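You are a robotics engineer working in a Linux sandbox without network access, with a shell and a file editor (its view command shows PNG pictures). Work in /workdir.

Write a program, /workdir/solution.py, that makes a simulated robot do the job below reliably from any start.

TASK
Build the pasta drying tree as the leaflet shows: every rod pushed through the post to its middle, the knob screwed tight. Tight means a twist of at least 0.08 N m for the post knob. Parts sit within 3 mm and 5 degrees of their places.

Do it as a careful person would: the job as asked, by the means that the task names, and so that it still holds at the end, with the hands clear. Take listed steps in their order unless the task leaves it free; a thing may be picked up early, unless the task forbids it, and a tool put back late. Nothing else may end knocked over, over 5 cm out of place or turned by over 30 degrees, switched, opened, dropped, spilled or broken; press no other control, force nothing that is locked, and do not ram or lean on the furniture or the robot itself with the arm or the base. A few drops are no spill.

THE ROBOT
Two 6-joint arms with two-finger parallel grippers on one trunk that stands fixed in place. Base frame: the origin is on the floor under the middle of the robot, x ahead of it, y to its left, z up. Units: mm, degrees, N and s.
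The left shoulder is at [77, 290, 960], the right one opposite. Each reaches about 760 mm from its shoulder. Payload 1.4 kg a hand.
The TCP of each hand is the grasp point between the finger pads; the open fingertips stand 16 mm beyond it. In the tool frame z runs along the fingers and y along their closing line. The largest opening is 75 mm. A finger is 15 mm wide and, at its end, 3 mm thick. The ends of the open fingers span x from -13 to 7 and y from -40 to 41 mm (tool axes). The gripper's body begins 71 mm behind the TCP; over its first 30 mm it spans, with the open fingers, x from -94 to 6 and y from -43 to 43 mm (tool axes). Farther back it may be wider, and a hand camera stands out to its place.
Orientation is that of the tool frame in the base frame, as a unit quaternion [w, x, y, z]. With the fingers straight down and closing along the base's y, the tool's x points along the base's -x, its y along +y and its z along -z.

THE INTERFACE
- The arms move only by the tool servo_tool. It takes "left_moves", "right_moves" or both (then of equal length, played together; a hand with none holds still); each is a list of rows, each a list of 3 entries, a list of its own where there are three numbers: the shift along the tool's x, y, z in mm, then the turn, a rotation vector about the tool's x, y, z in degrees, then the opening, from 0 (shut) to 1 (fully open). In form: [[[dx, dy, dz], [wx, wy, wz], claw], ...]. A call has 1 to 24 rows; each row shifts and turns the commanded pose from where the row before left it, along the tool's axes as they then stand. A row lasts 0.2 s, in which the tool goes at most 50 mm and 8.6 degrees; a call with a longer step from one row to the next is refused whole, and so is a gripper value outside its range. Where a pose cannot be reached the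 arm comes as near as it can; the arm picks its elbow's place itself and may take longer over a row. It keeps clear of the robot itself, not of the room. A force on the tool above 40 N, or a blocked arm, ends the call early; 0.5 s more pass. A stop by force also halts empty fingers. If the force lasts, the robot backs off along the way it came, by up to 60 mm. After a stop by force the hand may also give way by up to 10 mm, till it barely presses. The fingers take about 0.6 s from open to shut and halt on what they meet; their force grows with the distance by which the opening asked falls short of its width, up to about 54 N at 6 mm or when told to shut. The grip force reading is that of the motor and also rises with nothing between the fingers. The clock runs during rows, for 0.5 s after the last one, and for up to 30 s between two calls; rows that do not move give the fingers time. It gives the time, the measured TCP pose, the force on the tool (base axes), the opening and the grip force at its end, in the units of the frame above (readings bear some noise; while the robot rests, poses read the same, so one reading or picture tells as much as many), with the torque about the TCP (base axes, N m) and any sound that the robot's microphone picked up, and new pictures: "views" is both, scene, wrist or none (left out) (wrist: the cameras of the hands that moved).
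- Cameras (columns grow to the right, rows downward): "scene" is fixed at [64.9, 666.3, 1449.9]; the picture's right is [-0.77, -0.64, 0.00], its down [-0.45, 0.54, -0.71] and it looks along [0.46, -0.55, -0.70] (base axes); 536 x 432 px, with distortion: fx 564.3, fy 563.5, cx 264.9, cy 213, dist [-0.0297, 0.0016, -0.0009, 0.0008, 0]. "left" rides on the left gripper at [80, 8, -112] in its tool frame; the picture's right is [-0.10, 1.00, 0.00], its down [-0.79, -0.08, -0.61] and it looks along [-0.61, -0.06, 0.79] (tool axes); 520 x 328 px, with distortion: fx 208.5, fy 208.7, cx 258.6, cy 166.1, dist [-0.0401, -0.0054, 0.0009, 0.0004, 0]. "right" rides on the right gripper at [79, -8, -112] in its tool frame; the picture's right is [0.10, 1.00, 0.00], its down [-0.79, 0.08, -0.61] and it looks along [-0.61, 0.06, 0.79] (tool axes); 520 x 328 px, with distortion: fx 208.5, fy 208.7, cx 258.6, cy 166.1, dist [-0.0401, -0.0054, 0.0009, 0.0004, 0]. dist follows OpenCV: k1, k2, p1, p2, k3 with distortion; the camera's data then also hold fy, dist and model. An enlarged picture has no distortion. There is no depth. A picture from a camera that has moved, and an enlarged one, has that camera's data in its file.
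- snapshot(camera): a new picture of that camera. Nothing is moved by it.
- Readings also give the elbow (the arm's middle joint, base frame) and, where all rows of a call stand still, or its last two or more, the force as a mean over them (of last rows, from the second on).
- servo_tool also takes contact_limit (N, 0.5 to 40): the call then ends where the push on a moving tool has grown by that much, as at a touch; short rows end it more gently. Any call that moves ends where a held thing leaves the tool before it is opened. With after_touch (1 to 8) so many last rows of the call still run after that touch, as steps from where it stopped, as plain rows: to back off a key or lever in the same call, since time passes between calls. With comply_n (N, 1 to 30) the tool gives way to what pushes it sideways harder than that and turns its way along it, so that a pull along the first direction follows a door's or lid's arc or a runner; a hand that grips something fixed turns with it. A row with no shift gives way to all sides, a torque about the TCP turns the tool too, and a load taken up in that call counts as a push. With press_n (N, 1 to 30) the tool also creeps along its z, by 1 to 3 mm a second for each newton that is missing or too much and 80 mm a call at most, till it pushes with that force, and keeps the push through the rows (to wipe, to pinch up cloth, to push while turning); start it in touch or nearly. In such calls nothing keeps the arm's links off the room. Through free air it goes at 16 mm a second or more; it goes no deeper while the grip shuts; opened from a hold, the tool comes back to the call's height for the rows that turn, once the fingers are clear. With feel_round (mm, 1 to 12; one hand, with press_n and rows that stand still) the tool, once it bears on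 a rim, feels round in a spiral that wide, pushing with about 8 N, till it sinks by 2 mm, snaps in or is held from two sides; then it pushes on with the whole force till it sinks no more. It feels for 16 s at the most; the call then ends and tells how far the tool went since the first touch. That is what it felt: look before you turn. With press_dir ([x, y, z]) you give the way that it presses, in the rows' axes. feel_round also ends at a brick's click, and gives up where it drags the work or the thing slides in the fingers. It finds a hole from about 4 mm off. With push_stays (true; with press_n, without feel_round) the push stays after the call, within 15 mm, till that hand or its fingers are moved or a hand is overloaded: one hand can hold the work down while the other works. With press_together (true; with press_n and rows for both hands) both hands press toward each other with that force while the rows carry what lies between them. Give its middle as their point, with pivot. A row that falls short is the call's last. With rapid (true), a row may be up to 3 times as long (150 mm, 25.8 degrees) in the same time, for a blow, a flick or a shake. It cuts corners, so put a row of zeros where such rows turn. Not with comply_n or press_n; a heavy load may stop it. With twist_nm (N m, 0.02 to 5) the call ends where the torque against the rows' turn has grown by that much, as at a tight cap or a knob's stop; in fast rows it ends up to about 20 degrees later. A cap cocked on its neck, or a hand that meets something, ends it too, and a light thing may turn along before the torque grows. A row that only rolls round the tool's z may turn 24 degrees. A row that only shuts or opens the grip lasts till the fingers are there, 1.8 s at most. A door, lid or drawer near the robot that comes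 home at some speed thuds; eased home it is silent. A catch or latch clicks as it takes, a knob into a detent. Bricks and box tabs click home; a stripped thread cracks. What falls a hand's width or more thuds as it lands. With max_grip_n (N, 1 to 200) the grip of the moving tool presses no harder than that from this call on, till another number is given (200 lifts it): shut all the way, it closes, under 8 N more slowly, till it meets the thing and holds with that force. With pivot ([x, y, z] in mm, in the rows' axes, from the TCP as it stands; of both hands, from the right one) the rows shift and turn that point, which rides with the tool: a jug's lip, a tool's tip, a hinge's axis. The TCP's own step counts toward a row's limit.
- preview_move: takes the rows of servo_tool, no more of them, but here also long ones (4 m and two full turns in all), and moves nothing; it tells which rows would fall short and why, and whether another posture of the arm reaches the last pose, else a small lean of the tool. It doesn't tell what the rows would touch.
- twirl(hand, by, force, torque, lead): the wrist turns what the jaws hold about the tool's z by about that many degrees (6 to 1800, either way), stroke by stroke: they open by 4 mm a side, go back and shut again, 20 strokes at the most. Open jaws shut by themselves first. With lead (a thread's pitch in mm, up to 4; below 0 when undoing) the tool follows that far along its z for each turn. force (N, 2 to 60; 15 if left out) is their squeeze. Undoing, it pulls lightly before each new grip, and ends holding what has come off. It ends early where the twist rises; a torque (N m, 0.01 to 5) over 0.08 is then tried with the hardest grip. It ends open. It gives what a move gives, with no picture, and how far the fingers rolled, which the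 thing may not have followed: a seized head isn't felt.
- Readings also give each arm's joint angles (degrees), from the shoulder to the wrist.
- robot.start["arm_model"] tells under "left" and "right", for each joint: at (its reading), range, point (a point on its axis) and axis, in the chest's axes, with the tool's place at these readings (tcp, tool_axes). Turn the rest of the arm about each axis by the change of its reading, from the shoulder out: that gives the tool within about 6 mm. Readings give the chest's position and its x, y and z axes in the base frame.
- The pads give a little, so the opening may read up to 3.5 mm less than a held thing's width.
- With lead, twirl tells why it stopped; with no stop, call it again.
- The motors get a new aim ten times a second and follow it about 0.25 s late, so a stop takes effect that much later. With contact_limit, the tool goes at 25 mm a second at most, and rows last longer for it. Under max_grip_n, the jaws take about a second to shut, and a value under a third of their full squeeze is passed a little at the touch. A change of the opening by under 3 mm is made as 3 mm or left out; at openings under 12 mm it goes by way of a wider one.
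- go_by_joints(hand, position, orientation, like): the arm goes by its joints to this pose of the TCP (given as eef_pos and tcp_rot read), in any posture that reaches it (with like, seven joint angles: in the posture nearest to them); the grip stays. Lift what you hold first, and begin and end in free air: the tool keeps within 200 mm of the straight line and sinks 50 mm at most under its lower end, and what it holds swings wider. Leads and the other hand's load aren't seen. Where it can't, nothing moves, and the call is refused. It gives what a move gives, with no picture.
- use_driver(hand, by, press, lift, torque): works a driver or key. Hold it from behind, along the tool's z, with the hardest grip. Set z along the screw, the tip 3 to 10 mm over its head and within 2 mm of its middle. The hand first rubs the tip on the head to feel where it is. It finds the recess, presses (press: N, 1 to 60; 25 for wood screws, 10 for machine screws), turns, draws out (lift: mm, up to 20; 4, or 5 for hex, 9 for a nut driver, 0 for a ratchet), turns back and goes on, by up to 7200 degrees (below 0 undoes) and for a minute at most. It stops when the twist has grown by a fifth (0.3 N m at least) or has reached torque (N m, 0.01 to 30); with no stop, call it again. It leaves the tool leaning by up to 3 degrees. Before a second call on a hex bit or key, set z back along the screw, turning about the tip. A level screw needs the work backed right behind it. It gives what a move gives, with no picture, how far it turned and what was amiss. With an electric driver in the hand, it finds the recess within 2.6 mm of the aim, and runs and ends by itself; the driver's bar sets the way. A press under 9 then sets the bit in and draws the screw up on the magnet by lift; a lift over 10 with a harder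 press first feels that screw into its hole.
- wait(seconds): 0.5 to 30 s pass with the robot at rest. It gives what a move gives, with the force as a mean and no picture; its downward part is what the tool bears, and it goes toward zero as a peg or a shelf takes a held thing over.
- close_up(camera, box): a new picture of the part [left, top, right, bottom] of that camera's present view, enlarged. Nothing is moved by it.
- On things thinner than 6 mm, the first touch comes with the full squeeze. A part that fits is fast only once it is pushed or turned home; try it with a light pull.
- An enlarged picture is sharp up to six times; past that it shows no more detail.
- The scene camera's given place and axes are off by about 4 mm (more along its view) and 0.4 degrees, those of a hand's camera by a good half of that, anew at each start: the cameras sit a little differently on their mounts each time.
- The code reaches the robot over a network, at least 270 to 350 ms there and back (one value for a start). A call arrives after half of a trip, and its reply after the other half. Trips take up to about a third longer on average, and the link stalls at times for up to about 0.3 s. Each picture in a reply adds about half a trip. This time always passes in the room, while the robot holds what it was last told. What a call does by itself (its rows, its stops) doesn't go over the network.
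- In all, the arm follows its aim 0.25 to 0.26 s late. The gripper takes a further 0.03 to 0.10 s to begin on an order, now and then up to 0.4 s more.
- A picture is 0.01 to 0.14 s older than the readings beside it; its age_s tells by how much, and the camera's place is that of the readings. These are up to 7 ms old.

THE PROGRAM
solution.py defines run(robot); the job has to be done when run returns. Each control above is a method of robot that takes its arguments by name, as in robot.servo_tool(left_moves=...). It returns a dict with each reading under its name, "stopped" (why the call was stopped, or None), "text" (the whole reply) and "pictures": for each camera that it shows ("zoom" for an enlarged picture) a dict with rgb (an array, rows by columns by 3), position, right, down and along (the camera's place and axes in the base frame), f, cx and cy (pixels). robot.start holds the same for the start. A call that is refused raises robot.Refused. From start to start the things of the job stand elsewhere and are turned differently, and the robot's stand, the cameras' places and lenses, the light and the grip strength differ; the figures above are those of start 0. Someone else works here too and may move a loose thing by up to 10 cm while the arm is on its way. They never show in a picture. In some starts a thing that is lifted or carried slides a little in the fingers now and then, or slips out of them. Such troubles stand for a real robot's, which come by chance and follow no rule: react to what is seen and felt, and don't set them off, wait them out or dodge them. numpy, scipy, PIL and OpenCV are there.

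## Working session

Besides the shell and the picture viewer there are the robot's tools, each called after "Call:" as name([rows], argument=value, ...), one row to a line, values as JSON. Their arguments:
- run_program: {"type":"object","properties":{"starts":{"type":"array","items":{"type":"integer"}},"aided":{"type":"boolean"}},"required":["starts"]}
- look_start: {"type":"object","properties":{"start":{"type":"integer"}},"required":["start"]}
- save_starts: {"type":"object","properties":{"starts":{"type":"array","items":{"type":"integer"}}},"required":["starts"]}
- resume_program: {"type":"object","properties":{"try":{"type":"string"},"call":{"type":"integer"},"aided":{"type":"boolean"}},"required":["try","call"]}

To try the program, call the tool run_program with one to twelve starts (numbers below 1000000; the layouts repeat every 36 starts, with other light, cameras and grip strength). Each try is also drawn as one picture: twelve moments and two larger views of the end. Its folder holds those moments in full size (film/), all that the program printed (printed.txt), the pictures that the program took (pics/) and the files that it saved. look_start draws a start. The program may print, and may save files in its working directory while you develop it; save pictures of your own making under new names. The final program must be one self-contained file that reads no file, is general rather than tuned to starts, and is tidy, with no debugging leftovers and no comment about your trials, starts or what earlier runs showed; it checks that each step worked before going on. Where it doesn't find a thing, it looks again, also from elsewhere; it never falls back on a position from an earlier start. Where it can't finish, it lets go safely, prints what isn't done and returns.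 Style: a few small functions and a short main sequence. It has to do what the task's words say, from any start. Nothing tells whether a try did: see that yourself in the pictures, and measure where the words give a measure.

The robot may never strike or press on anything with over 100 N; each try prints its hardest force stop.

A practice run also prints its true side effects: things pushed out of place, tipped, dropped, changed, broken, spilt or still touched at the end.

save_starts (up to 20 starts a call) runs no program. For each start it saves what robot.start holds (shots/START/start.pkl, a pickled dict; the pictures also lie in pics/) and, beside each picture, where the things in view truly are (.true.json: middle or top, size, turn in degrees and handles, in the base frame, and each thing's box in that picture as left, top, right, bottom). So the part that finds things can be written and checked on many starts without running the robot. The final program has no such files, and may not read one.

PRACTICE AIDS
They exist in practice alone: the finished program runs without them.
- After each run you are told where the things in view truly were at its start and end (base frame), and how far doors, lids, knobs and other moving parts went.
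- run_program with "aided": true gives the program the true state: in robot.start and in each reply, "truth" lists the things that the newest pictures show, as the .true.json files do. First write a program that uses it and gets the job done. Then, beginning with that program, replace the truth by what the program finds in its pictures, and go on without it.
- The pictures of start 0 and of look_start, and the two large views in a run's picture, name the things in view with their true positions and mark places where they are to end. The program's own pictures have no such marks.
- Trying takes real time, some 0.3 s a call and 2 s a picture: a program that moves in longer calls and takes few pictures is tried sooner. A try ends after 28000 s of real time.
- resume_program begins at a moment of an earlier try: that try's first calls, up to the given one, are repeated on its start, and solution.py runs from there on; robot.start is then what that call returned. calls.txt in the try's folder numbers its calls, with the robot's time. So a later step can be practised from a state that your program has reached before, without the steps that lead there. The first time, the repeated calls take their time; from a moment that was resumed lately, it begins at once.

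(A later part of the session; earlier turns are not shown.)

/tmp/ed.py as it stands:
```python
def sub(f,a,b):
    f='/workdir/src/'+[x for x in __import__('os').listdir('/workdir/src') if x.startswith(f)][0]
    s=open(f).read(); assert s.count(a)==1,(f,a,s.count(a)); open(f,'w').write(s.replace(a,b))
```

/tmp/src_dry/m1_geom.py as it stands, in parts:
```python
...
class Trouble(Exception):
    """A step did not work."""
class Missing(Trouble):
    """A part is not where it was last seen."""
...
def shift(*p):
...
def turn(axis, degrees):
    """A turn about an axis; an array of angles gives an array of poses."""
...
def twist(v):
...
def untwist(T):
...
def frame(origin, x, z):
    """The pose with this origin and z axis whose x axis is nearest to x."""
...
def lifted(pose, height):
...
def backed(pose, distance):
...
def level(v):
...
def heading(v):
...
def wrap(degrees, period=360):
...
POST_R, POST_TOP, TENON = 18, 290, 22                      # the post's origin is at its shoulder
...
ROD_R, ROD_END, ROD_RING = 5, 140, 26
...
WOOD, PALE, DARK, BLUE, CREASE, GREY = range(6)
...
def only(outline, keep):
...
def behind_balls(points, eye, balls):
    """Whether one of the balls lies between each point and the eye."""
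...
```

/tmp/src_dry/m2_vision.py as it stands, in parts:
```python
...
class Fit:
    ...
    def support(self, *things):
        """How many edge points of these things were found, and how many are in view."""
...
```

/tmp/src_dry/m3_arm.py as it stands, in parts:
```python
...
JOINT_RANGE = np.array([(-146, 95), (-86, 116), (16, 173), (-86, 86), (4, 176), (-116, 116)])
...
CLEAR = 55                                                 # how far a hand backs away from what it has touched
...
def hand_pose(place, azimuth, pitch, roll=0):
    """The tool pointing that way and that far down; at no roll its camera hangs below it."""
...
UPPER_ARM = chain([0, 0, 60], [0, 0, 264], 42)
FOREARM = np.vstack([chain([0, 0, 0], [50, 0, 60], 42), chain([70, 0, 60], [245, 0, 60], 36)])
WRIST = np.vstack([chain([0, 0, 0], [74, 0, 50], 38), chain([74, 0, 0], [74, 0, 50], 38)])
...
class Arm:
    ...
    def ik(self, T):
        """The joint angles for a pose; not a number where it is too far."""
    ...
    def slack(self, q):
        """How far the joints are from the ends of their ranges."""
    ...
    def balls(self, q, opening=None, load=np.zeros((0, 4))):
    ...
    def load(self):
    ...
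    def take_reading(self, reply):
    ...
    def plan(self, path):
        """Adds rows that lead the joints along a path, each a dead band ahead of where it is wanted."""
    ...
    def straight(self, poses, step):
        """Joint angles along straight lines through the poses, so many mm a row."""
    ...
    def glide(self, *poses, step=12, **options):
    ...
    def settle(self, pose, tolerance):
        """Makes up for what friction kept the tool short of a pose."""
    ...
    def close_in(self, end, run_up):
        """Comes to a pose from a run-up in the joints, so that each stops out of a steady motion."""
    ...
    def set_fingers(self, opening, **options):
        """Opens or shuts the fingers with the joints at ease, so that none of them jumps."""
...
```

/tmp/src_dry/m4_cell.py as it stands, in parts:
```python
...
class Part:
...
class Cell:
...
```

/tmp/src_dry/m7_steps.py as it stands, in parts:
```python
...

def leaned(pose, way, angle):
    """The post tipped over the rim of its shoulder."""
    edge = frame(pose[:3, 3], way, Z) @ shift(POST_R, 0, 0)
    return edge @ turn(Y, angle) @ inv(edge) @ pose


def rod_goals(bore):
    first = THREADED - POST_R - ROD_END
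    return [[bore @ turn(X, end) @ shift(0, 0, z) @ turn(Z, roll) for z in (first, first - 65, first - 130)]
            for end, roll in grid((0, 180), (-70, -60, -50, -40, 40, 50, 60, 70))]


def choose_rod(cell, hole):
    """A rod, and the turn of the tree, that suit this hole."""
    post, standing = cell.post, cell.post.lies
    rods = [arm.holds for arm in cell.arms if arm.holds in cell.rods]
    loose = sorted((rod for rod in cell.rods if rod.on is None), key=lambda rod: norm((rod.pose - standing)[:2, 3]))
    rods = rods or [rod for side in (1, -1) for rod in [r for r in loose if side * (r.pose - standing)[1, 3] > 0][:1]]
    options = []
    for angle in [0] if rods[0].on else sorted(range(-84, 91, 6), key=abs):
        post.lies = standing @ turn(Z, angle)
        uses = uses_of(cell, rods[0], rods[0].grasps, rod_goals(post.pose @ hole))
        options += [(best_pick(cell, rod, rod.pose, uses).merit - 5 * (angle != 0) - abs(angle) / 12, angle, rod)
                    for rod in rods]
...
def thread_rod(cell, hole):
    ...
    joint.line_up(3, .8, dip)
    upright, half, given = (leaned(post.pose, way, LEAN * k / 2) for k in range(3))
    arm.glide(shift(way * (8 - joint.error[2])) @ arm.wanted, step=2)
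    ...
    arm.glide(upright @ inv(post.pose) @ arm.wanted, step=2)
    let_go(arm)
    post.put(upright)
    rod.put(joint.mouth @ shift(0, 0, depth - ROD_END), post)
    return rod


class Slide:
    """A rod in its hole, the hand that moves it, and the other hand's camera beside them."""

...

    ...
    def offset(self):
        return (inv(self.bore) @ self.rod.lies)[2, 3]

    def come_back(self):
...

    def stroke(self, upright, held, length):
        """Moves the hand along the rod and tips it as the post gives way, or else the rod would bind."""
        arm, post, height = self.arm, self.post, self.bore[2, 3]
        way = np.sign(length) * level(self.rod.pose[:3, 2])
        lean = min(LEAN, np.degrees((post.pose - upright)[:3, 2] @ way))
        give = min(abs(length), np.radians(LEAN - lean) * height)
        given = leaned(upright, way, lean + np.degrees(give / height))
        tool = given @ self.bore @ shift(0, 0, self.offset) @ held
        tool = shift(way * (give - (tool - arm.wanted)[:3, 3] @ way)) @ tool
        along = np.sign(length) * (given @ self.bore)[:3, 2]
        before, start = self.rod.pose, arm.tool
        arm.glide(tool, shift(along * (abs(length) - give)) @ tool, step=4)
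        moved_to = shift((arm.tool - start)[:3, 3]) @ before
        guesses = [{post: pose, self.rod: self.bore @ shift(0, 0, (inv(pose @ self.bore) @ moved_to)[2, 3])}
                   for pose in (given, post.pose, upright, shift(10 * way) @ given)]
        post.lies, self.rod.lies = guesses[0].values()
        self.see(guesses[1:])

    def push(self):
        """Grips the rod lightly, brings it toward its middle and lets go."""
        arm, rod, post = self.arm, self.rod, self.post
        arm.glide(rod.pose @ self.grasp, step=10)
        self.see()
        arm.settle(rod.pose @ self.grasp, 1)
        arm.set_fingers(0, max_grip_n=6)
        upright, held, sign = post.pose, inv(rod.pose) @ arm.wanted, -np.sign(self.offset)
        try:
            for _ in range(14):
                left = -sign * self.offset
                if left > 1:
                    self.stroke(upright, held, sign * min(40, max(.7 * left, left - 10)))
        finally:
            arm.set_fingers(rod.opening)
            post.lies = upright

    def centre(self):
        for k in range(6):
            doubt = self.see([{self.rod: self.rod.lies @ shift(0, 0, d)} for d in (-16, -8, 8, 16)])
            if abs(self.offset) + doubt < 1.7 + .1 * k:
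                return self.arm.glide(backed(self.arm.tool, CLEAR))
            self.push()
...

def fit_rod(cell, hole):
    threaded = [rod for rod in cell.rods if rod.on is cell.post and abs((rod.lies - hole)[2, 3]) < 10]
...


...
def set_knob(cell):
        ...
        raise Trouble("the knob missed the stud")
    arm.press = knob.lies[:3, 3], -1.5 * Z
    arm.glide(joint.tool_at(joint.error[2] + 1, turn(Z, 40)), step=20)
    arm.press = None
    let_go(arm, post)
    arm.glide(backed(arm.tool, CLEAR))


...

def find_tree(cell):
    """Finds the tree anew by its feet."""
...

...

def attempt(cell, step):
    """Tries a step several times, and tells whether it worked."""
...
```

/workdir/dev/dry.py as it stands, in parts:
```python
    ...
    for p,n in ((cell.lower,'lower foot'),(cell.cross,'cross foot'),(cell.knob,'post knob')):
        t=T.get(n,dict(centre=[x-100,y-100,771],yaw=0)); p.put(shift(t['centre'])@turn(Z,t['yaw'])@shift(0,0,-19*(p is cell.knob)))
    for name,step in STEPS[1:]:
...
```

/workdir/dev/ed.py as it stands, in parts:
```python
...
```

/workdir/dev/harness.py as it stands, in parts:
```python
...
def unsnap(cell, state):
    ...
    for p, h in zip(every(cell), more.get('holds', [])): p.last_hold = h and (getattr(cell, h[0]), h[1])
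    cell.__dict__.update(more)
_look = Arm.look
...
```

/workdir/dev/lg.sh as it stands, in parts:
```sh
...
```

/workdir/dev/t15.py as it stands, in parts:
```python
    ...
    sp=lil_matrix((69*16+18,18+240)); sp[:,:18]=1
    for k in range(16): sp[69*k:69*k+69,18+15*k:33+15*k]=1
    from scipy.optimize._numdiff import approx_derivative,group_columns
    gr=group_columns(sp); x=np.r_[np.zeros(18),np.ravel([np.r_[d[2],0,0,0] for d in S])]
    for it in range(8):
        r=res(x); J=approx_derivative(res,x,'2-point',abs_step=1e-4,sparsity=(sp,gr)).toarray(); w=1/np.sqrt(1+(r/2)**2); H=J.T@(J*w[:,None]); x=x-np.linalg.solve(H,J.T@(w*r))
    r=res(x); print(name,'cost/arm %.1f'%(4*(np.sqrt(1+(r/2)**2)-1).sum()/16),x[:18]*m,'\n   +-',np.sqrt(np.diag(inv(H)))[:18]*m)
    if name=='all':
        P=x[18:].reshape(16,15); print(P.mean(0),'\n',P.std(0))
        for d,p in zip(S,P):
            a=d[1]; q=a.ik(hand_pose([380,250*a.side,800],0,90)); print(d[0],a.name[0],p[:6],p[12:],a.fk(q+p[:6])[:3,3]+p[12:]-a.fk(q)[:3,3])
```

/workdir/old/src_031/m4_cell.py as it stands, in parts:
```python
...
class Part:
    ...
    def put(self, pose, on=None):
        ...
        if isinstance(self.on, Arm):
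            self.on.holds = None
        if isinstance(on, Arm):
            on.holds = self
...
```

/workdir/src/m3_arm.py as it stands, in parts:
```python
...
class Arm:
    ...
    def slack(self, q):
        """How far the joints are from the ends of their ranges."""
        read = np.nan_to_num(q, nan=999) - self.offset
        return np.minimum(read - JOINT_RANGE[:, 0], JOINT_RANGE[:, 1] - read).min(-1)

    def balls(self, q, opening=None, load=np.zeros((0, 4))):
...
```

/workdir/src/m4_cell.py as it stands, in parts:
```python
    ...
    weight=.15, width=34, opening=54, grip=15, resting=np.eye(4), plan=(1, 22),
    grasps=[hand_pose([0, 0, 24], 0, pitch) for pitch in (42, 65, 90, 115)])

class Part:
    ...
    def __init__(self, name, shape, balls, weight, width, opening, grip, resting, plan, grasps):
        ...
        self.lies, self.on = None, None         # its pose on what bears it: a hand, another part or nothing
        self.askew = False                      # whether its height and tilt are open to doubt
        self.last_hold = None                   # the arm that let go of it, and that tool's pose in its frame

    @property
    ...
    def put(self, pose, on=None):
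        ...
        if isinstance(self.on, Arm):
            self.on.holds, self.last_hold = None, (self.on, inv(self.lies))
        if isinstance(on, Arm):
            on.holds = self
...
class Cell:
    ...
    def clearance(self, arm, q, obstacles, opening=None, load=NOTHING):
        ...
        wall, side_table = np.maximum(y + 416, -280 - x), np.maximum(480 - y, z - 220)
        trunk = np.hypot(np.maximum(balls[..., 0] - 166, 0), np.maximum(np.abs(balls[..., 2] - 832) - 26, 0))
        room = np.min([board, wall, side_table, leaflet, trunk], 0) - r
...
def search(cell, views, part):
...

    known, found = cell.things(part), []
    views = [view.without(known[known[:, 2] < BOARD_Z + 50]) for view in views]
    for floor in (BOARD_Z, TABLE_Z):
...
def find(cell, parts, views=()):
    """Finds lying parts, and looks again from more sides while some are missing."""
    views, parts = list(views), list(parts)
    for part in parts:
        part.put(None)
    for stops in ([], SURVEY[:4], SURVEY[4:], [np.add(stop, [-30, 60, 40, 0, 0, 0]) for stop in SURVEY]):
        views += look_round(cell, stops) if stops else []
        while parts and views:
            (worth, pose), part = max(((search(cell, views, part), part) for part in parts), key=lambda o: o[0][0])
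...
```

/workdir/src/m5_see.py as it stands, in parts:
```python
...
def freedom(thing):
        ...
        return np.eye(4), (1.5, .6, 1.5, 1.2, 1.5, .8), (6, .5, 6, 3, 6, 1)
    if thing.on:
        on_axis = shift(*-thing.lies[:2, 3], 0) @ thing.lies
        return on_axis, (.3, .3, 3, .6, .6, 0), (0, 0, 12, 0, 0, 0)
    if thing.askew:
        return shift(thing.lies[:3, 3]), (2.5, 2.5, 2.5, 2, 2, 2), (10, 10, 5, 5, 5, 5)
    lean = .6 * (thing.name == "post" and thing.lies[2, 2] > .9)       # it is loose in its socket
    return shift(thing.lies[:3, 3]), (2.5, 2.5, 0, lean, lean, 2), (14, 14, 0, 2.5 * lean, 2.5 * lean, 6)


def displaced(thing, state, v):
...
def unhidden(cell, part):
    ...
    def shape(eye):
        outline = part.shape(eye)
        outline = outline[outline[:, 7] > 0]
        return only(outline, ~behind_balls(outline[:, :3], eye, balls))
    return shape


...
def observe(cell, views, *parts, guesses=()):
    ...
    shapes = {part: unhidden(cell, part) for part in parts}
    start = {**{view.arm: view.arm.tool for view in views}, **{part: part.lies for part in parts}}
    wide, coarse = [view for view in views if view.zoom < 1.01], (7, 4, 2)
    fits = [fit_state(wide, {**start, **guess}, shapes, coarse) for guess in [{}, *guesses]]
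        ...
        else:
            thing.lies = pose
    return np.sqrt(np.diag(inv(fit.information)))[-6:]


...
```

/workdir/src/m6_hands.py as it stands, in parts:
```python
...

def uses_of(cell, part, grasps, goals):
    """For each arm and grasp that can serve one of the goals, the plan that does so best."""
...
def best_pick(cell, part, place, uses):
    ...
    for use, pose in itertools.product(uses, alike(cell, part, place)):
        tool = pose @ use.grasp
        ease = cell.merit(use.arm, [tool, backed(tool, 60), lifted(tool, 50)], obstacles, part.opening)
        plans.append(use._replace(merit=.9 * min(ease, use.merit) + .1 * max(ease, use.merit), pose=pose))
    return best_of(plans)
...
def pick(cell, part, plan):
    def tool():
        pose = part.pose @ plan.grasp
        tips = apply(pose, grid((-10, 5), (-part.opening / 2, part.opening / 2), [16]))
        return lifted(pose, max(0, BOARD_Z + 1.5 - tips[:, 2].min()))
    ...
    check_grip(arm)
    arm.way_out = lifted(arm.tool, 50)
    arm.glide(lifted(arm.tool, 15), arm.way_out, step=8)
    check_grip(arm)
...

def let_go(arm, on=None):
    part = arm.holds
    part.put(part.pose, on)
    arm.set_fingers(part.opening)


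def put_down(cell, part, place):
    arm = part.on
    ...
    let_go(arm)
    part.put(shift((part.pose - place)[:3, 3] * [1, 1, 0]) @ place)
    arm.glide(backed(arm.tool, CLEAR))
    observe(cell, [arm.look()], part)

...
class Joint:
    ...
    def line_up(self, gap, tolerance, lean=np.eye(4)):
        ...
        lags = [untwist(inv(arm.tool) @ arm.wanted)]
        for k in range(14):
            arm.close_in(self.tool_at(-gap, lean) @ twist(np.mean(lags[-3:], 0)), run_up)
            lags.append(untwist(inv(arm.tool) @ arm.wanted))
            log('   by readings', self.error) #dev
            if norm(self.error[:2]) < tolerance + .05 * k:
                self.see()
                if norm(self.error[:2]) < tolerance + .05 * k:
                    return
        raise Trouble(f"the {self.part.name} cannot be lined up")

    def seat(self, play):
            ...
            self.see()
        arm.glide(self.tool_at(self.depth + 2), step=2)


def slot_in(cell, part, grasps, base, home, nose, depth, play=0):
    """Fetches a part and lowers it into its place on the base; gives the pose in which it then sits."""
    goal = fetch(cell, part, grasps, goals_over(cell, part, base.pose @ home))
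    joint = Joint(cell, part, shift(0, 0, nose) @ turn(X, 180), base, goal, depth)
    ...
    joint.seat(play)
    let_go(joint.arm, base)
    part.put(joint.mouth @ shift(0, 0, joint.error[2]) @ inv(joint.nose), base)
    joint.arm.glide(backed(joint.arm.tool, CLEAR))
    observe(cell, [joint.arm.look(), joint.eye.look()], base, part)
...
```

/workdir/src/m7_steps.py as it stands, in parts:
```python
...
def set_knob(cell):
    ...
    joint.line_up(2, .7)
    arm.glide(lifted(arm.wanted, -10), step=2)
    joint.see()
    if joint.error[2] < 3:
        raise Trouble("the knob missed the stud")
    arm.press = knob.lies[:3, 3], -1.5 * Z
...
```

```bash
cd /workdir; cat > /tmp/q.py <<'E'
exec(open('/workdir/dev/lib.py').read())
t=Tape(34,19); c,views,parts,g=t.at(962); a=c.right
up=len(UPPER_ARM); links=up+len(FOREARM)+len(WRIST)
def slab(B):
    d=np.hypot(np.maximum(B[...,0]-162,0),np.maximum(np.abs(B[...,2]-832)-22,0))-B[...,3]; k=d.argmin(); return d[k].round(),k-links,B[k]
print(a.offset,untwist(inv(a.base_as_read)@a.base))
for n in (960,963,965,969):
    a.take_reading(t.calls[n][2]); b=a.base; T=a.tool; print(n,T[:3,3],T[:3,2].round(2).tolist(),T[:3,0].round(2).tolist(),slab(a.balls(a.q)),end=' read '); a.base=a.base_as_read; print(slab(a.balls(a.q_read))); a.base=b
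a.offset*=0; a.base=a.base_as_read; c.board=true_board(16)
for p in (42,65,90,105,120,135,150):
  for arm in c.arms:
    arm.offset*=0; arm.base=arm.base_as_read; row=[]
    for az in range(-180,180,15):
        T=hand_pose([179,-132,776],az,p); q=np.array([arm.ik(x) for x in (T,backed(T,60),lifted(T,50))])
        if arm.slack(q).min()>0: row.append('%d:%d/%d'%(az,arm.slack(q).min(),c.clearance(arm,q,NOTHING,54).min()))
    print(p,arm.name,*row)
E
python3 /tmp/q.py
```

```text
[-0.1  0.3  0.6  0.7  1.3 -2.1] [ 8.4  5.2  3.   0.  -0.  -0. ]
960 [ 204.3 -114.9  815.1] [-0.22, 0.36, -0.91] [-0.45, 0.79, 0.42] (np.float64(10.0), np.int64(43), array([ 179.5, -131. ,  811.1,    7.6])) read (np.float64(8.0), np.int64(43), array([ 177.4, -128.5,  812.2,    7.6]))
963 [ 204.2 -114.3  813.3] [-0.22, 0.36, -0.91] [-0.45, 0.79, 0.42] (np.float64(10.0), np.int64(43), array([ 179.4, -130.4,  809.2,    7.6])) read (np.float64(8.0), np.int64(43), array([ 177.3, -127.8,  810.3,    7.6]))
965 [ 205.1 -113.1  812.1] [-0.21, 0.37, -0.91] [-0.45, 0.79, 0.42] (np.float64(11.0), np.int64(43), array([ 180.3, -129.2,  807.8,    7.6])) read (np.float64(9.0), np.int64(43), array([ 178.2, -126.6,  808.9,    7.6]))
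969 [ 204.9 -112.3  808.2] [-0.21, 0.37, -0.91] [-0.45, 0.79, 0.42] (np.float64(11.0), np.int64(44), array([ 181.3, -131.4,  809.9,    8.2])) read (np.float64(9.0), np.int64(44), array([ 179.1, -129. ,  810.9,    8.2]))
42 left -165:0/-7 -150:20/-13 -135:31/-14 -120:30/-14 -105:27/-22 -90:24/-24 -75:20/-24 -60:14/-51 -45:8/-92 -30:4/-124 -15:2/-145 0:2/-154 15:1/-149
42 right 105:7/-22 120:3/-14
65 left -180:1/-14 -165:17/-14 -150:24/-14 -135:23/-15 -120:23/-19 -105:22/-23 -90:21/-23 -75:20/-23 -60:18/-33 -45:16/-66 -30:14/-92 -15:13/-109 0:13/-117 15:13/-113 30:2/-100
65 right -30:14/-100 -15:20/-113 0:16/-117 15:13/-109 30:10/-92 45:9/-66 60:9/-33 75:10/-23 90:12/-23 105:15/-23 120:18/-19 135:19/-15 150:4/-14
90 left -180:14/-39 -165:14/-44 -150:15/-43 -135:15/-37 -120:16/-24 -105:17/-22 -90:16/-22 -75:16/-22 -60:16/-21 -45:17/-18 -30:19/-33 -15:21/-43 0:23/-48 15:25/-48 30:16/-41 45:1/-29 165:0/-44
90 right -180:1/-39 -60:13/-21 -45:22/-29 -30:25/-41 -15:27/-48 0:29/-49 15:31/-43 30:32/-33 45:33/-18 60:33/-21 75:33/-22 90:32/-22 105:30/-22 120:28/-24 135:26/-37 150:23/-43 165:17/-44
105 left -180:7/-74 -165:7/-75 -150:8/-70 -135:0/-58 0:12/-15 15:22/-15 30:22/-12 45:6/-10 165:5/-75
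105 right -180:11/-74 -75:9/-24 -60:17/-13 -45:24/-10 -30:30/-12 -15:35/-15 0:36/-15 15:33/-11 30:32/-7 45:31/-10 60:30/-13 75:31/-24 90:28/-24 105:24/-25 120:19/-39 135:16/-58 150:13/-70 165:11/-75
120 left -180:0/-123 -165:1/-118 15:16/-3 30:27/-7 45:9/-9 165:1/-118
120 right -75:9/-19 -60:19/-12 -45:28/-9 -30:36/-7 -15:30/-3 0:24/3 15:20/-3 30:17/-7 45:15/-9 60:15/-12 75:17/-19 90:19/-24 105:19/-34 120:13/-52 135:7/-79 150:2/-103
135 left 15:3/-6 30:31/-7 45:11/-8
135 right -75:12/-15 -60:25/-11 -45:36/-8 -30:27/-7 -15:18/-6 0:11/1 15:6/-6 30:2/-7 45:0/-8 75:1/-15 90:5/-24 105:10/-38 120:9/-68 135:1/-106
150 left 30:21/-23 45:10/-23
150 right -90:0/-25 -75:17/-23 -60:31/-23 -45:25/-23 -30:14/-23 -15:5/-23 120:3/-81
```

```bash
cd /workdir; grep "search\|fetch" runs/034_start15/log.txt | head -8 | cut -c1-200; cat > /tmp/q.py <<'E'
exec(open('/workdir/dev/lib.py').read())
t=Tape(34,15); c=t.cell; n,_,state,_=pickle.load(open(t.dir+'/ck_3.pkl','rb')); unsnap(c,state)
p=c.cross; print(untwist(inv(c.board)@p.pose),p.pose[:3,:3].round(2).tolist())
for i,g in enumerate(p.grasps):
  for pose in alike(c,p,p.pose):
    T=pose@g; a=c.left; q=np.array([a.ik(x) for x in (T,backed(T,60),lifted(T,50))])
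    print(i,T[:3,3],T[:3,2].round(2).tolist(),a.slack(q),a.slack(q).min()>0 and (c.clearance(a,q,NOTHING,62),c.clearance(a,q,c.things(p),62)))
E
python3 /tmp/q.py; python3 - <<'E'
import cv2,glob
F=sorted(glob.glob('/workdir/runs/034_start15/pics/*left.png'))[:2]+['/workdir/runs/034_start15/pics/000_scene.png']
ims=[cv2.resize(cv2.imread(f),(650,410)) for f in F]
cv2.imwrite('/workdir/pics/a.png',cv2.hconcat(ims[1:]))
E
```

```text
[58] search lower foot [483.5 -50.5 764.5  -0.1   0.2 -67.2] 0.74 False true [481 -51 764] y113 t0 err [2. 1. 0.]
[58] search cross foot [552.5 427.3 759.2 -21.5  -0.6  -0.3] 0.68 True true [551 428 760] y-179 t22 err [ 1. -1. -1.]
[58] search knob [365.3 -78.8 752.7  -2.1  -0.4   0. ] 0.66 False true [363 -79 771] y-138 t0 err [2. 0. 0.]
[75] fetch lower foot left 29.7 [  45.     0.     9.  -173.9    0.    46.6]
[92] fetch cross foot right -86.1 [ 45.   0.   9.   0. 150.   0.]
[92] TROUBLE the cross foot cannot be moved mount_cross_foot:1551 slot_in:1496 fetch:1421 set_aside:1381
[93] fetch cross foot right -86.1 [ 45.   0.   9.   0. 150.   0.]
[93] TROUBLE the cross foot cannot be moved mount_cross_foot:1551 slot_in:1496 fetch:1421 set_aside:1381
[ 28.3 412.2   7.2 -21.5  -0.4  -1.3] [[1.0, 0.01, -0.01], [-0.0, 0.93, 0.37], [0.01, -0.37, 0.93]]
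0 [597.4 430.5 768.1] [0.01, -0.37, -0.93] [-914.9 -914.9 -914.9] False
0 [507.4 430.7 767.1] [0.01, -0.37, -0.93] [-37.5 -34.9 -37.5] False
1 [597.4 430.5 768.1] [0.27, -0.35, -0.9] [-914.9 -914.9 -914.9] False
1 [507.4 430.7 767.1] [-0.25, -0.35, -0.9] [ -35.7 -914.9  -35.7] False
2 [597.4 430.5 768.1] [0.51, -0.32, -0.8] [38.5 45.7 34.8] (array([-50.3, -41. , -34.3]), array([-50.3, -41. , -34.3]))
2 [507.4 430.7 767.1] [-0.49, -0.32, -0.81] [-914.9 -914.9 -914.9] False
3 [597.4 430.5 768.1] [-0.25, -0.35, -0.9] [-914.9 -914.9 -914.9] False
3 [507.4 430.7 767.1] [0.27, -0.35, -0.9] [-41.3 -37.2 -41.3] False
4 [597.4 430.5 768.1] [0.01, -0.37, -0.93] [-914.9 -914.9 -914.9] False
4 [507.4 430.7 767.1] [0.01, -0.37, -0.93] [-914.9 -914.9 -914.9] False
5 [597.4 430.5 768.1] [-0.25, -0.35, -0.9] [-914.9 -914.9 -914.9] False
5 [507.4 430.7 767.1] [0.27, -0.35, -0.9] [36.1 26.9 28.1] (array([-56.6, -42.8, -32.8]), array([-56.6, -42.8, -32.8]))
6 [597.4 430.5 768.1] [-0.49, -0.32, -0.81] [-914.9 -914.9 -914.9] False
6 [507.4 430.7 767.1] [0.51, -0.32, -0.8] [55.8 54.4 55.8] (array([-55.5, -42. , -36.1]), array([-55.5, -42. , -36.1]))
7 [597.4 430.5 768.1] [0.27, -0.35, -0.9] [-46.7 -43.3 -46.7] False
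7 [507.4 430.7 767.1] [-0.25, -0.35, -0.9] [-914.9 -914.9 -914.9] False
```

View /workdir/pics/a.png

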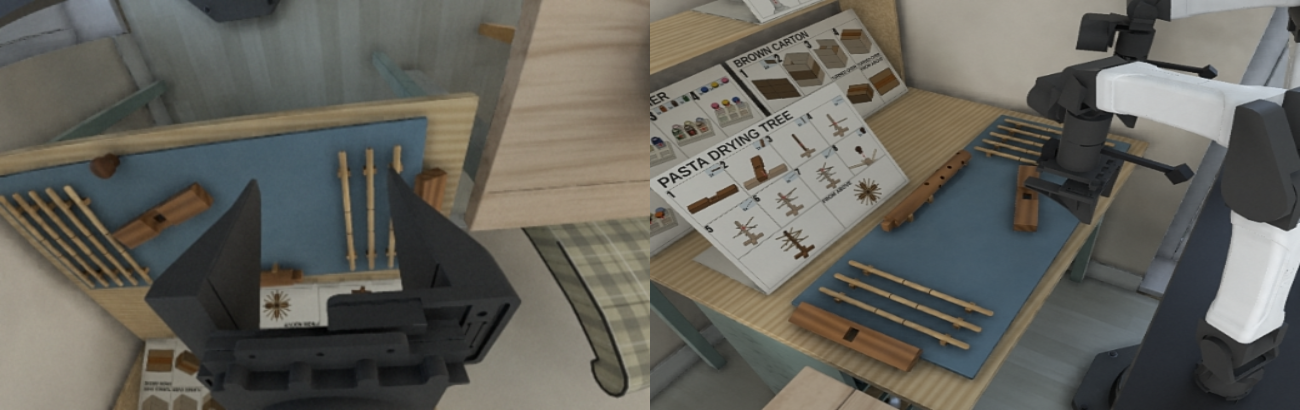

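```bash
cd /workdir; cp -r src old/src_034; cat > /tmp/p.py <<'E'
exec(open('dev/ed.py').read())
# slack with the reach margin
sub('m3','''        """How far the joints are from the ends of their ranges."""
        read = np.nan_to_num(q, nan=999) - self.offset
        return np.minimum(read - JOINT_RANGE[:, 0], JOINT_RANGE[:, 1] - read).min(-1)
''','''        """How many degrees the joints are from the ends of their ranges, or how many mm the arm from being straight."""
        read = np.nan_to_num(q, nan=999) - self.offset
        bent = (read[..., 2] - 14) ** 2 / 50
        return np.minimum(np.minimum(read - JOINT_RANGE[:, 0], JOINT_RANGE[:, 1] - read).min(-1), bent)
''')
sub('m4',"np.maximum(balls[..., 0] - 166, 0), np.maximum(np.abs(balls[..., 2] - 832) - 26, 0))","np.maximum(balls[..., 0] - 175, 0), np.maximum(np.abs(balls[..., 2] - 832) - 34, 0))")
sub('m4',"(42, 65, 90, 115)","(42, 65, 90, 120, 135)")
sub('m4','''        self.last_hold = None                   # the arm that let go of it, and that tool's pose in its frame
''','''        self.last_hold = None                   # for a rod in the post: the arm that put it there, and its grasp
''')
sub('m4',"            self.on.holds, self.last_hold = None, (self.on, inv(self.lies))\n","            self.on.holds = None\n")
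sub('m4',"    known, found = cell.things(part), []\n","    known, found = cell.things(part, cell.feet.on if part is cell.feet else None), []\n")
sub('m5','''    if thing.on:
        on_axis = shift(*-thing.lies[:2, 3], 0) @ thing.lies
        return on_axis, (.3, .3, 3, .6, .6, 0), (0, 0, 12, 0, 0, 0)
    if thing.askew:
        return shift(thing.lies[:3, 3]), (2.5, 2.5, 2.5, 2, 2, 2), (10, 10, 5, 5, 5, 5)
    lean = .6 * (thing.name == "post" and thing.lies[2, 2] > .9)       # it is loose in its socket
    return shift(thing.lies[:3, 3]), (2.5, 2.5, 0, lean, lean, 2), (14, 14, 0, 2.5 * lean, 2.5 * lean, 6)
''','''    if thing.on:
        on_axis = shift(*-thing.lies[:2, 3], 0) @ thing.lies
        return on_axis, (.3, .3, 3, 1, 1, 0), (0, 0, 12, 0, 0, 0)
    if thing.pushed:
        return shift(thing.lies[:3, 3]), (.8, .8, .5, 1.5, 1.5, 1), (4, 4, 1, 2, 2, 3)
    if thing.askew:
        return shift(thing.lies[:3, 3]), (2.5, 2.5, 2.5, 2, 2, 2), (10, 10, 5, 5, 5, 5)
    return shift(thing.lies[:3, 3]), (2.5, 2.5, 0, 0, 0, 2), (14, 14, 0, 0, 0, 6)
''')
sub('m4','''        self.askew = False                      # whether its height and tilt are open to doubt
''','''        self.askew = False                      # whether its height and tilt are open to doubt
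        self.pushed = False                     # whether a hand may be tipping it
''')
sub('m5','''        outline = outline[outline[:, 7] > 0]
        return only(outline, ~behind_balls(outline[:, :3], eye, balls))
''','''        outline = outline[outline[:, 7] > 0]
        filled = (outline[:, 6] == DARK) & (cdist(outline[:, :3], balls[:, :3]) < balls[:, 3] + 1).any(1)
        return only(outline, ~filled & ~behind_balls(outline[:, :3], eye, balls))
''')
sub('m5','''    for part in parts:
        found, shown = fit.support(*[k for k, pair in enumerate(fit.pairs) if pair[1] is part])
        if found < max(12, .42 * shown):
            raise Missing(part)
''','''    for part in parts:
        found, shown = fit.support(*[k for k, (_, other) in enumerate(fit.pairs) if part in (other, other.on)])
        if found < .45 * shown - 4 or fit.count < 12:
            raise Missing(part)
''')
sub('m5','''        else:
            thing.lies = pose
''','''        elif isinstance(thing.on, Part):
            thing.lies = thing.lies @ shift(0, 0, (inv(thing.lies) @ pose)[2, 3])
        else:
            thing.lies = pose
''')
sub('m5','''    start = {**{view.arm: view.arm.tool for view in views}, **{part: part.lies for part in parts}}
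''','''    start = {**{view.arm: view.arm.tool for view in views}, **{part: part.lies for part in parts}}
''')
# picking
sub('m6','''def uses_of(''','''def gripped(cell, part, pose):
    """The pose of a lying part once the fingers have closed on it: they set a foot level that lies on an edge."""
    return pose @ turn(X, -heading(pose[2, 2:0:-1])) if part in (cell.lower, cell.cross) else pose


def raised(tool):
    """Where a tool goes with what it has picked up: upward, and out from under the trunk."""
    return shift(max(0, 230 - tool[0, 3]), 0, 50) @ tool


def uses_of(''')
sub('m6','''        tool = pose @ use.grasp
        ease = cell.merit(use.arm, [tool, backed(tool, 60), lifted(tool, 50)], obstacles, part.opening)
''','''        tool = gripped(cell, part, pose) @ use.grasp
        ease = cell.merit(use.arm, [tool, backed(tool, 60), raised(tool)], obstacles, part.opening)
''')
sub('m6',"        pose = part.pose @ plan.grasp\n","        pose = gripped(cell, part, part.pose) @ plan.grasp\n")
sub('m6',"    arm.way_out = lifted(arm.tool, 50)\n","    arm.way_out = raised(arm.tool)\n")
# rods
s=open('src/m7_steps.py').read()
a=s.index('def leaned('); b=s.index('def rod_goals(')
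s=s[:a]+'''def leaned(pose, way, angle):
    """The post tipped over the rim of its shoulder and, past its play there, over the ends of the feet."""
    rim, toe = (frame(pose[:3, 3], way, Z) @ shift(*edge) for edge in ((POST_R, 0, 0), (90, 0, -24)))
    return toe @ turn(Y, max(0, angle - LEAN)) @ inv(toe) @ rim @ turn(Y, min(angle, LEAN)) @ inv(rim) @ pose


def yielding(post, upright, way):
    """Guesses at where the post is when it is pushed that way."""
    poses = [leaned(upright, way, angle) for angle in np.arange(0, 11, LEAN / 2)]
    return [{post: pose} for pose in poses + [shift(slid * way) @ poses[2] for slid in (9, 18, 27)]]


@contextlib.contextmanager
def pushing(post):
    """Lets the post count as free to tip for a while; gives its upright pose."""
    upright, post.pushed = post.pose, True
    try:
        yield upright
    finally:
        post.lies, post.pushed = frame([*post.pose[:2, 3], upright[2, 3]], post.pose[:3, 0], Z), False


'''+s[b:]
a=s.index('    upright, half, given = '); b=s.index('class Slide:')
s=s[:a]+'''    with pushing(post) as upright:
        arm.glide(shift(way * (8 - joint.error[2])) @ arm.wanted, step=2)
        joint.see(yielding(post, upright, way)[:4])
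        if joint.error[2] < 3:
            raise Trouble("the rod missed its hole")
        for _ in range(3):
            if joint.error[2] < THREADED - 8:
                post.lies = leaned(upright, way, LEAN)
                with contextlib.suppress(Trouble):
                    arm.glide(joint.tool_at(THREADED), step=2)
                    joint.see(yielding(post, upright, way))
        depth = joint.error[2]
        if depth < 15:
            raise Trouble("the rod does not go in")
        rod.last_hold, seat = (arm, inv(rod.lies)), joint.mouth_on_base @ shift(0, 0, depth - ROD_END)
        with contextlib.suppress(Trouble):
            arm.glide(upright @ inv(post.pose) @ arm.wanted, step=2)
        rod.put(post.pose @ seat, post)
    arm.set_fingers(rod.opening)
    return rod


'''+s[b:]
sub_=lambda x,y: (lambda n: s.replace(x,y) if n==1 else 1/0)(s.count(x))
s=sub_("        return (inv(self.bore) @ self.rod.lies)[2, 3]\n","        return (inv(self.post.pose @ self.bore) @ self.rod.pose)[2, 3]\n")
a=s.index('    def stroke(self, upright'); b=s.index('def fit_rod(')
s=s[:a]+'''    def stroke(self, upright, held, length):
        """Moves the hand along the rod and tips it as the post gives way; tells whether the rod slid freely."""
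        arm, post, height = self.arm, self.post, self.bore[2, 3]
        way = np.sign(length) * level(self.rod.pose[:3, 2])
        lean = min(LEAN, np.degrees((post.pose - upright)[:3, 2] @ way))
        give = min(abs(length), np.radians(LEAN - lean) * height)
        given = leaned(upright, way, lean + np.degrees(give / height))
        tool = given @ self.bore @ shift(0, 0, self.offset) @ held
        tool = shift(way * (give - (tool - arm.wanted)[:3, 3] @ way)) @ tool
        along = np.sign(length) * (given @ self.bore)[:3, 2]
        post.lies = given
        arm.glide(tool, shift(along * (abs(length) - give)) @ tool, step=4)
        self.see(yielding(post, upright, way))
        return ((post.pose - leaned(upright, way, LEAN)) @ self.bore)[:3, 3] @ way < 7

    def push(self):
        """Grips the rod lightly, brings it toward its middle and lets go; sets the tree back if it was taken along."""
        arm, rod, post = self.arm, self.rod, self.post
        arm.glide(rod.pose @ self.grasp, step=10)
        self.see()
        arm.settle(rod.pose @ self.grasp, 1)
        arm.set_fingers(0, max_grip_n=6)
        held, sign = inv(rod.pose) @ arm.wanted, -np.sign(self.offset)
        rod.put(rod.pose, arm)
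        with pushing(post) as upright:
            try:
                for _ in range(14):
                    left = -sign * self.offset
                    if left > 1 and not self.stroke(upright, held, sign * min(40, max(.7 * left, left - 10))):
                        log('   bound') #dev
                        rod.put(post.pose @ self.bore @ shift(0, 0, self.offset), post)
                        tipped, post.lies = post.lies, upright
                        return arm.glide(upright @ inv(tipped) @ arm.wanted, step=3)
            finally:
                rod.put(post.pose @ self.bore @ shift(0, 0, self.offset), post)
                arm.set_fingers(rod.opening)

    def centre(self):
        for k in range(8):
            doubt = self.see([{self.rod: self.rod.lies @ shift(0, 0, d)} for d in range(-56, 57, 8) if d])
            if abs(self.offset) + doubt < 1.6 + .1 * k:
                return self.arm.glide(backed(self.arm.tool, CLEAR))
            self.push()
        raise Trouble("the rod is not at its middle")


'''+s[b:]
open('src/m7_steps.py','w').write(s)
E
python3 /tmp/p.py; grep -n "last_hold" src/*.py dev/harness.py | cut -c1-140; dev/lg.sh 34 0 720 741 | grep -v "post true" | sed -e 's/obs .* post \[/post [/' | cut -c1-150;  dev/lg.sh 34 19 862 881 | grep -v "post true" | sed -e 's/obs .* post \[/post [/' | cut -c1-150
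```

```text
src/m4_cell.py:37:        self.last_hold = None                   # for a rod in the post: the arm that put it there, and its grasp
src/m7_steps.py:188:        rod.last_hold, seat = (arm, inv(rod.lies)), joint.mouth_on_base @ shift(0, 0, depth - ROD_END)
src/m7_steps.py:201:        self.arm, self.first_grasp = rod.last_hold
dev/harness.py:44:    more['holds'] = [p.last_hold and (p.last_hold[0].name, p.last_hold[1]) for p in every(cell)]
dev/harness.py:53:    for p, h in zip(every(cell), more.get('holds', [])): p.last_hold = h and (getattr(cell, h[0]), h[1])
[728] post [0.3 0.2 0 0 0.1 0.3] rod [0.1 0 0.2 0.2 0.3 0.3] 83/124 95/103 144/227 96/102 [193]
[728] joint [-49.6 6 45.8 -2.3 1.3 0.9] [-0.9 1.2 -1.3]
[730] by readings [-3.3 -6.3 -2.4 -2.6 1.9 -0.9]
[731] by readings [-2.4 -4.1 -2.6 -2.6 1.8 -0.3]
[732] by readings [-1 -1.5 -3.4 -2.4 1.4 -0.2]
[733] by readings [-0.5 0.1 -3.4 -2.8 1.5 0.1]
[736] post [0.1 0.4 0 0.1 0 -0.1] rod [0 0.1 -0.8 0 0.1 0] 52/70 94/110 150/230 107/111 [179]
[736] joint [0.3 0.2 -3.8 -3 1.3 -0.2] [0.9 -2 0.3]
[740] post [0.1 -0.4 0.5 -0.5 0.6 0.2] rod [0 0 0.1 0 0 0] 51/76 91/102 138/213 99/101 [172, 177, 131]
[740] joint [1.1 0.1 2.8 -1.7 1.5 -0.4] [0.9 -2.5 0.3]
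[740] TROUBLE the rod missed its hole fit_rod:1764 thread_rod:1674
[741] choose [(22, 0)]
[741] fetch rod left 22.2 [-3.9 -0.1 80.8 141.8 0.2 110.1]
[867] post [4.2 0 0.1 -0.2 -0.3 -3.9] rod [-0.1 -0.2 -0.6 0 1 0.1] 57/98 52/61 78/140 133/149 [144, 145, 101, 150, 100, 118, 148, 152, 150, 150, 99, 1
[867] joint [-56.5 0.6 12.7 -4.8 -1.5 -1] [1.7 1.2 1.3]
[869] by readings [-3.6 -2 -3.4 -2 2.6 -0.4]
[870] by readings [-2.6 -1.3 -2.8 -2.2 2.2 -0.3]
[871] by readings [-1.6 -0.8 -2.4 -1.9 2.2 0]
[872] by readings [-0.2 -1 -3.2 -1.9 2.3 0]
[873] by readings [0 0.2 -2.9 -2 2.3 -0.1]
[876] post [-0.8 -1.1 0 -0.2 0.1 0] rod [0.1 0.1 0.1 0 -0.3 -0.1] 49/100 55/68 81/140 137/168 [130, 95, 120, 122, 78, 125, 95, 119, 101, 70, 103, 119,
[876] joint [0.1 -0.3 -3.9 -2.2 2.5 -0.4] [2.2 -0.2 0.6]
[880] post [0.8 -0.1 0.5 -0.8 -0.7 1.2] rod [-0.6 0 0.4 0 0.1 0] 44/96 42/58 78/135 128/164 [124, 124, 85, 111, 125, 126, 123, 84, 115, 99, 106, 101, 
[880] joint [0.4 -0.3 2.4 -0.5 2.6 -0.4] [2.4 -0.1 1]
[880] TROUBLE the rod missed its hole fit_rod:1764 thread_rod:1674
[881] choose [(23, 0)]
[881] fetch rod right 22.9 [-5.9 0.4 79.6 -109 -0.3 -143.1]
```

```bash
cd /workdir; cat > /tmp/p.py <<'E'
exec(open('dev/ed.py').read())
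sub('m6','''def let_go(arm, on=None):
    part = arm.holds
    part.put(part.pose, on)
    arm.set_fingers(part.opening)


''','')
sub('m6','''    let_go(arm)
    part.put(shift((part.pose - place)[:3, 3] * [1, 1, 0]) @ place)
''','''    part.put(shift((part.pose - place)[:3, 3] * [1, 1, 0]) @ place)
    arm.set_fingers(part.opening)
''')
sub('m6','''        arm.glide(self.tool_at(self.depth + 2), step=2)
''','''        arm.glide(self.tool_at(self.depth + 2), step=2)

    def let_go(self):
        self.part.put(self.mouth @ shift(0, 0, self.error[2]) @ inv(self.nose), self.base)
        self.arm.set_fingers(self.part.opening)
''')
sub('m6','''    let_go(joint.arm, base)
    part.put(joint.mouth @ shift(0, 0, joint.error[2]) @ inv(joint.nose), base)
''','''    joint.let_go()
''')
s=open('src/m7_steps.py').read()
a=s.index('        if joint.error[2] < 3:\n            raise Trouble("the rod missed'); b=s.index('class Slide:')
s=s[:a]+'''        for least, depth in ((1.2, 12), (5, THREADED), (5, THREADED)):
            if least < joint.error[2] < depth - 6:
                post.lies = leaned(upright, way, LEAN)
                with contextlib.suppress(Trouble):
                    arm.glide(joint.tool_at(depth), step=2)
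                    joint.see(yielding(post, upright, way))
        if joint.error[2] < 15:
            raise Trouble("the rod does not go into its hole")
        rod.last_hold = arm, inv(rod.lies)
        with contextlib.suppress(Trouble):
            set_upright(arm, post, upright)
    joint.let_go()
    return rod


'''+s[b:]
open('src/m7_steps.py','w').write(s)
sub('m7','''def rod_goals(''','''def set_upright(arm, post, upright):
    """Takes the post back by the rod that the hand holds."""
    tipped, post.lies = post.lies, upright
    arm.glide(upright @ inv(tipped) @ arm.wanted, step=2)


def rod_goals(''')
sub('m7','''                        rod.put(post.pose @ self.bore @ shift(0, 0, self.offset), post)
                        tipped, post.lies = post.lies, upright
                        return arm.glide(upright @ inv(tipped) @ arm.wanted, step=3)
''','''                        return set_upright(arm, post, upright)
''')
sub('m7','''    arm.press = knob.lies[:3, 3], -1.5 * Z
    arm.glide(joint.tool_at(joint.error[2] + 1, turn(Z, 40)), step=20)
    arm.press = None
    let_go(arm, post)
''','''    arm.press = knob.lies[:3, 3], -1.5 * Z
    with contextlib.suppress(Trouble):
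        arm.glide(joint.tool_at(joint.error[2] + 1, turn(Z, 40)), step=20)
    arm.press = None
    joint.let_go()
''')
sub('m5','''    views, parts = list(views), list(parts)
''','''    views, parts = list(views), list(parts)
''') if 0 else 0
sub('m4','''    for part in parts:
        part.put(None)
    for stops in''','''    for stops in''')
s=open('src/m7_steps.py').read()
a=s.index('def find_tree('); b=s.index('def attempt(')
s=s[:a]+'''def find_tree(cell, views):
    """Finds the tree anew by its feet."""
    feet, post = cell.feet, cell.post
    before, stands = feet.pose, inv(feet.lies)
    find(cell, [feet], views)
    angle = wrap(heading(feet.pose[:3, 0]) - heading(before[:3, 0]), 90)
    standing = shift((feet.pose - before)[:3, 3] * [1, 1, 0]) @ before @ turn(Z, angle)
    post.put(standing @ stands)
    feet.put(standing, post)


def recover(cell, trouble):
    """Takes both hands out of harm's way, and looks for whatever has gone astray."""
    for arm in cell.arms:
        with contextlib.suppress(Trouble, cell.robot.Refused):
            back_off(cell, arm)
    if cell.site is None:
        return
    views = [arm.look() for arm in cell.arms]
    if isinstance(trouble, Missing):
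        part = trouble.part
        if cell.feet.on is part:
            find_tree(cell, views)
        elif part.on is None:
            part.put(None)
        elif part.misses > 1 and isinstance(part.on, Part):
            find(cell, [part], views)
    find(cell, [part for part in cell.parts if part.lies is None], views)


'''+s[b:]
open('src/m7_steps.py','w').write(s)
sub('m4','''        self.pushed = False ''','''        self.misses = 0                         # how many times running it was not seen where it should be
        self.pushed = False ''')
sub('m5','''        if found < .45 * shown - 4 or fit.count < 12:
            raise Missing(part)
''','''        part.misses = part.misses + 1 if found < .45 * shown - 4 or fit.count < 12 else 0
        if part.misses:
            raise Missing(part)
''')
E
python3 /tmp/p.py; grep -n "let_go" src/*.py; dev/lg.sh 34 3 1168 1178 | cut -c1-200; dev/lg.sh 34 3 1203 1224 | grep "joint\|by read" | cut -c1-100 | head -20
```

```text
src/m6_hands.py:257:    def let_go(self):
src/m6_hands.py:273:    joint.let_go()
src/m7_steps.py:194:    joint.let_go()
src/m7_steps.py:303:    joint.let_go()
[1169] obs right [-0.6 2.4 1.5 0 -0.2 0] left [0 0 0 0 0 0] post [0.2 -0.9 0 -0.1 0 -0.2] knob [0.1 0 0 -0.2 0 0] 34/46 39/41 47/77 96/105 [88]
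[1169] post true [400 123 916] y5 t0 err [3 4 0] | knob true [399 125 1098] y97 t1 err [2 3 0]
[1169] joint [1.6 -1.9 -1.2 0.5 0.4 -0.3] [1.1 4 2.3]
[1170] by readings [0.6 0.1 -3.3 0 0.1 -0.2]
[1173] obs right [0 0.1 -0.1 0 0 0] left [0 0 0 0 0 0] post [0.1 -0.8 0 -0.1 0 0] knob [-0.1 0 0.2 -0.1 0 0] 32/48 37/39 47/76 90/103 [82]
[1173] post true [400 123 916] y5 t0 err [3 3 0] | knob true [400 124 1100] y97 t2 err [2 2 0]
[1173] joint [0.7 0.1 -3.3 0.2 0.2 -0.3] [2.9 2.8 2.2]
[1177] obs right [-0.4 -0.2 -0.2 0 0 0] left [0 0 0 0 0 0] post [-0.4 0.1 0 0 0.2 -0.1] knob [0 0.1 0 0.2 -0.1 -0.2] 33/45 37/40 49/78 76/91 [81]
[1177] post true [400 123 916] y5 t0 err [3 3 0] | knob true [400 124 1095] y97 t1 err [2 2 1]
[1177] joint [0.7 0.2 1.4 -0.3 1.1 -0.4] [1.8 2.5 2]
[1177] TROUBLE the knob missed the stud fit_knob:1833 set_knob:1791
[1177] fetch knob None -99 None
[1203] joint [-8 -3 -34.5 -0.2 1.6 -0.1] [-0.9 -2.2 -0.5]
[1204] by readings [8.2 1.4 1 0.2 0.9 -0.4]
[1205] by readings [3 0.1 0.6 0.3 0.2 0.2]
[1206] by readings [2.6 -0.2 0.7 0.1 0.2 0.1]
[1207] by readings [-1.4 0.3 0.2 0.1 -0.5 -0.1]
[1208] by readings [-1.1 0.9 0.2 -0.3 -0.5 -0.1]
[1209] by readings [-1.3 -0.3 0.4 0 -0.7 0.1]
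[1210] by readings [-0.2 0.1 0.1 -0.1 -0.4 0]
[1213] joint [1.1 -8.2 -1.4 -0.5 -5.3 7.8] [2.5 2.8 2.6]
[1214] by readings [0.8 -0.4 -0.7 -0.3 -0.2 0]
[1217] joint [3.2 4.3 -1.2 0 -0.3 0] [1.3 1.3 1]
[1218] by readings [-1.3 -0.1 4.2 0.2 -1.2 0.2]
[1219] by readings [-2.2 -0.4 3.7 0.6 -1 0.1]
[1220] by readings [-4.1 -1.3 3.7 0.4 -1.3 0.2]
[1221] by readings [-0.3 1.4 -2.3 -0.1 0 0.1]
[1222] by readings [0.3 1.5 -2 -0.3 0.3 -0.1]
[1223] by readings [0.7 1.2 -2.3 -0.1 0.1 -0.1]
```

```bash
cd /workdir; cat > /tmp/p.py <<'E'
exec(open('dev/ed.py').read())
sub('m6','''        for k in range(14):
            arm.close_in(self.tool_at(-gap, lean) @ twist(np.mean(lags[-3:], 0)), run_up)
            lags.append(untwist(inv(arm.tool) @ arm.wanted))
            log('   by readings', self.error) #dev
            if norm(self.error[:2]) < tolerance + .05 * k:
                self.see()
                if norm(self.error[:2]) < tolerance + .05 * k:
                    return
''','''        for k in range(16):
            spare = 0 if k and norm(self.error[:2]) < 3 else 3
            arm.close_in(self.tool_at(-gap - spare, lean) @ twist(np.mean(lags[-3:], 0)), run_up)
            lags.append(untwist(inv(arm.tool) @ arm.wanted))
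            log('   by readings', self.error) #dev
            if not spare and norm(self.error[:2]) < tolerance + .05 * k:
                self.see()
                if norm(self.error[:2]) < tolerance + .05 * k:
                    return
''')
sub('m7','''    arm.glide(lifted(arm.wanted, -10), step=2)
    joint.see()
    if joint.error[2] < 3:
''','''    for drop in (8 - joint.error[2], 4, 4):
        if joint.error[2] < 4.5:
            arm.glide(lifted(arm.wanted, -drop), step=2)
            joint.see()
    if joint.error[2] < 3:
''')
s=open('dev/harness.py').read()
s=s.replace("    more['holds'] =","    more['pushed_'] = cell.post.pushed\n    more['holds'] =").replace("    cell.__dict__.update(more)","    cell.__dict__.update(more); cell.post.pushed = more.get('pushed_', False)")
open('dev/harness.py','w').write(s)
s=open('dev/dry.py').read()
s=s.replace("p.put(shift(t['centre'])@turn(Z,t['yaw'])@shift(0,0,-19*(p is cell.knob)))","p.put(shift(t['centre'])@turn(Z,t['yaw'])@turn(X,22*(s==15 and p is cell.cross))@shift(0,0,-19*(p is cell.knob)))")
open('dev/dry.py','w').write(s)
E
python3 /tmp/p.py; (python3 dev/dry.py 16 3 > /tmp/d16.txt 2>&1 &) ; python3 dev/dry.py 15 19 2>&1 | cut -c1-220; sleep 5; cut -c1-220 /tmp/d16.txt
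```

```text
15 [529.  14.] [459.   0. -36.] 51 s -6 | knob | l29 l1 r32 r30 l26 r20 r28 r24 l26 l17 r22 l18 | 231/18 204/0 175/6 185/8 176/0 220/35 175/8 147/20 164/5 232/8 172/6 |
19 [328. -30.] [323.   0.  72.] 59 s -18 -6 36 18 -24 72 | knob | r29 l26 l19 l29 r32 r32 l32 r28 l32 r32 r30 r22 | 294/18 221/10 177/7 190/3 195/6 191/4 213/0 234/0 182/3 204/1 222/2 |
16 [326. -81.] [321.   0.  36.] 53 s 12 36 18 -24 60 | knob | r29 l26 l10 l32 r32 r32 l32 r27 l32 r32 r20 r22 | 288/10 169/28 174/7 205/0 205/4 191/4 213/0 234/0 182/3 204/2 217/4 |
3 [521.  73.] [451.  43.  72.] 54 s -18 -60 |  | r29 l29 l28 l28 r27 l20 l31 r18 r31 r22 r32 r7 | 278/12 254/4 158/16 190/4 216/40 187/3 163/30 182/7 207/14 205/2 217/4 |
```

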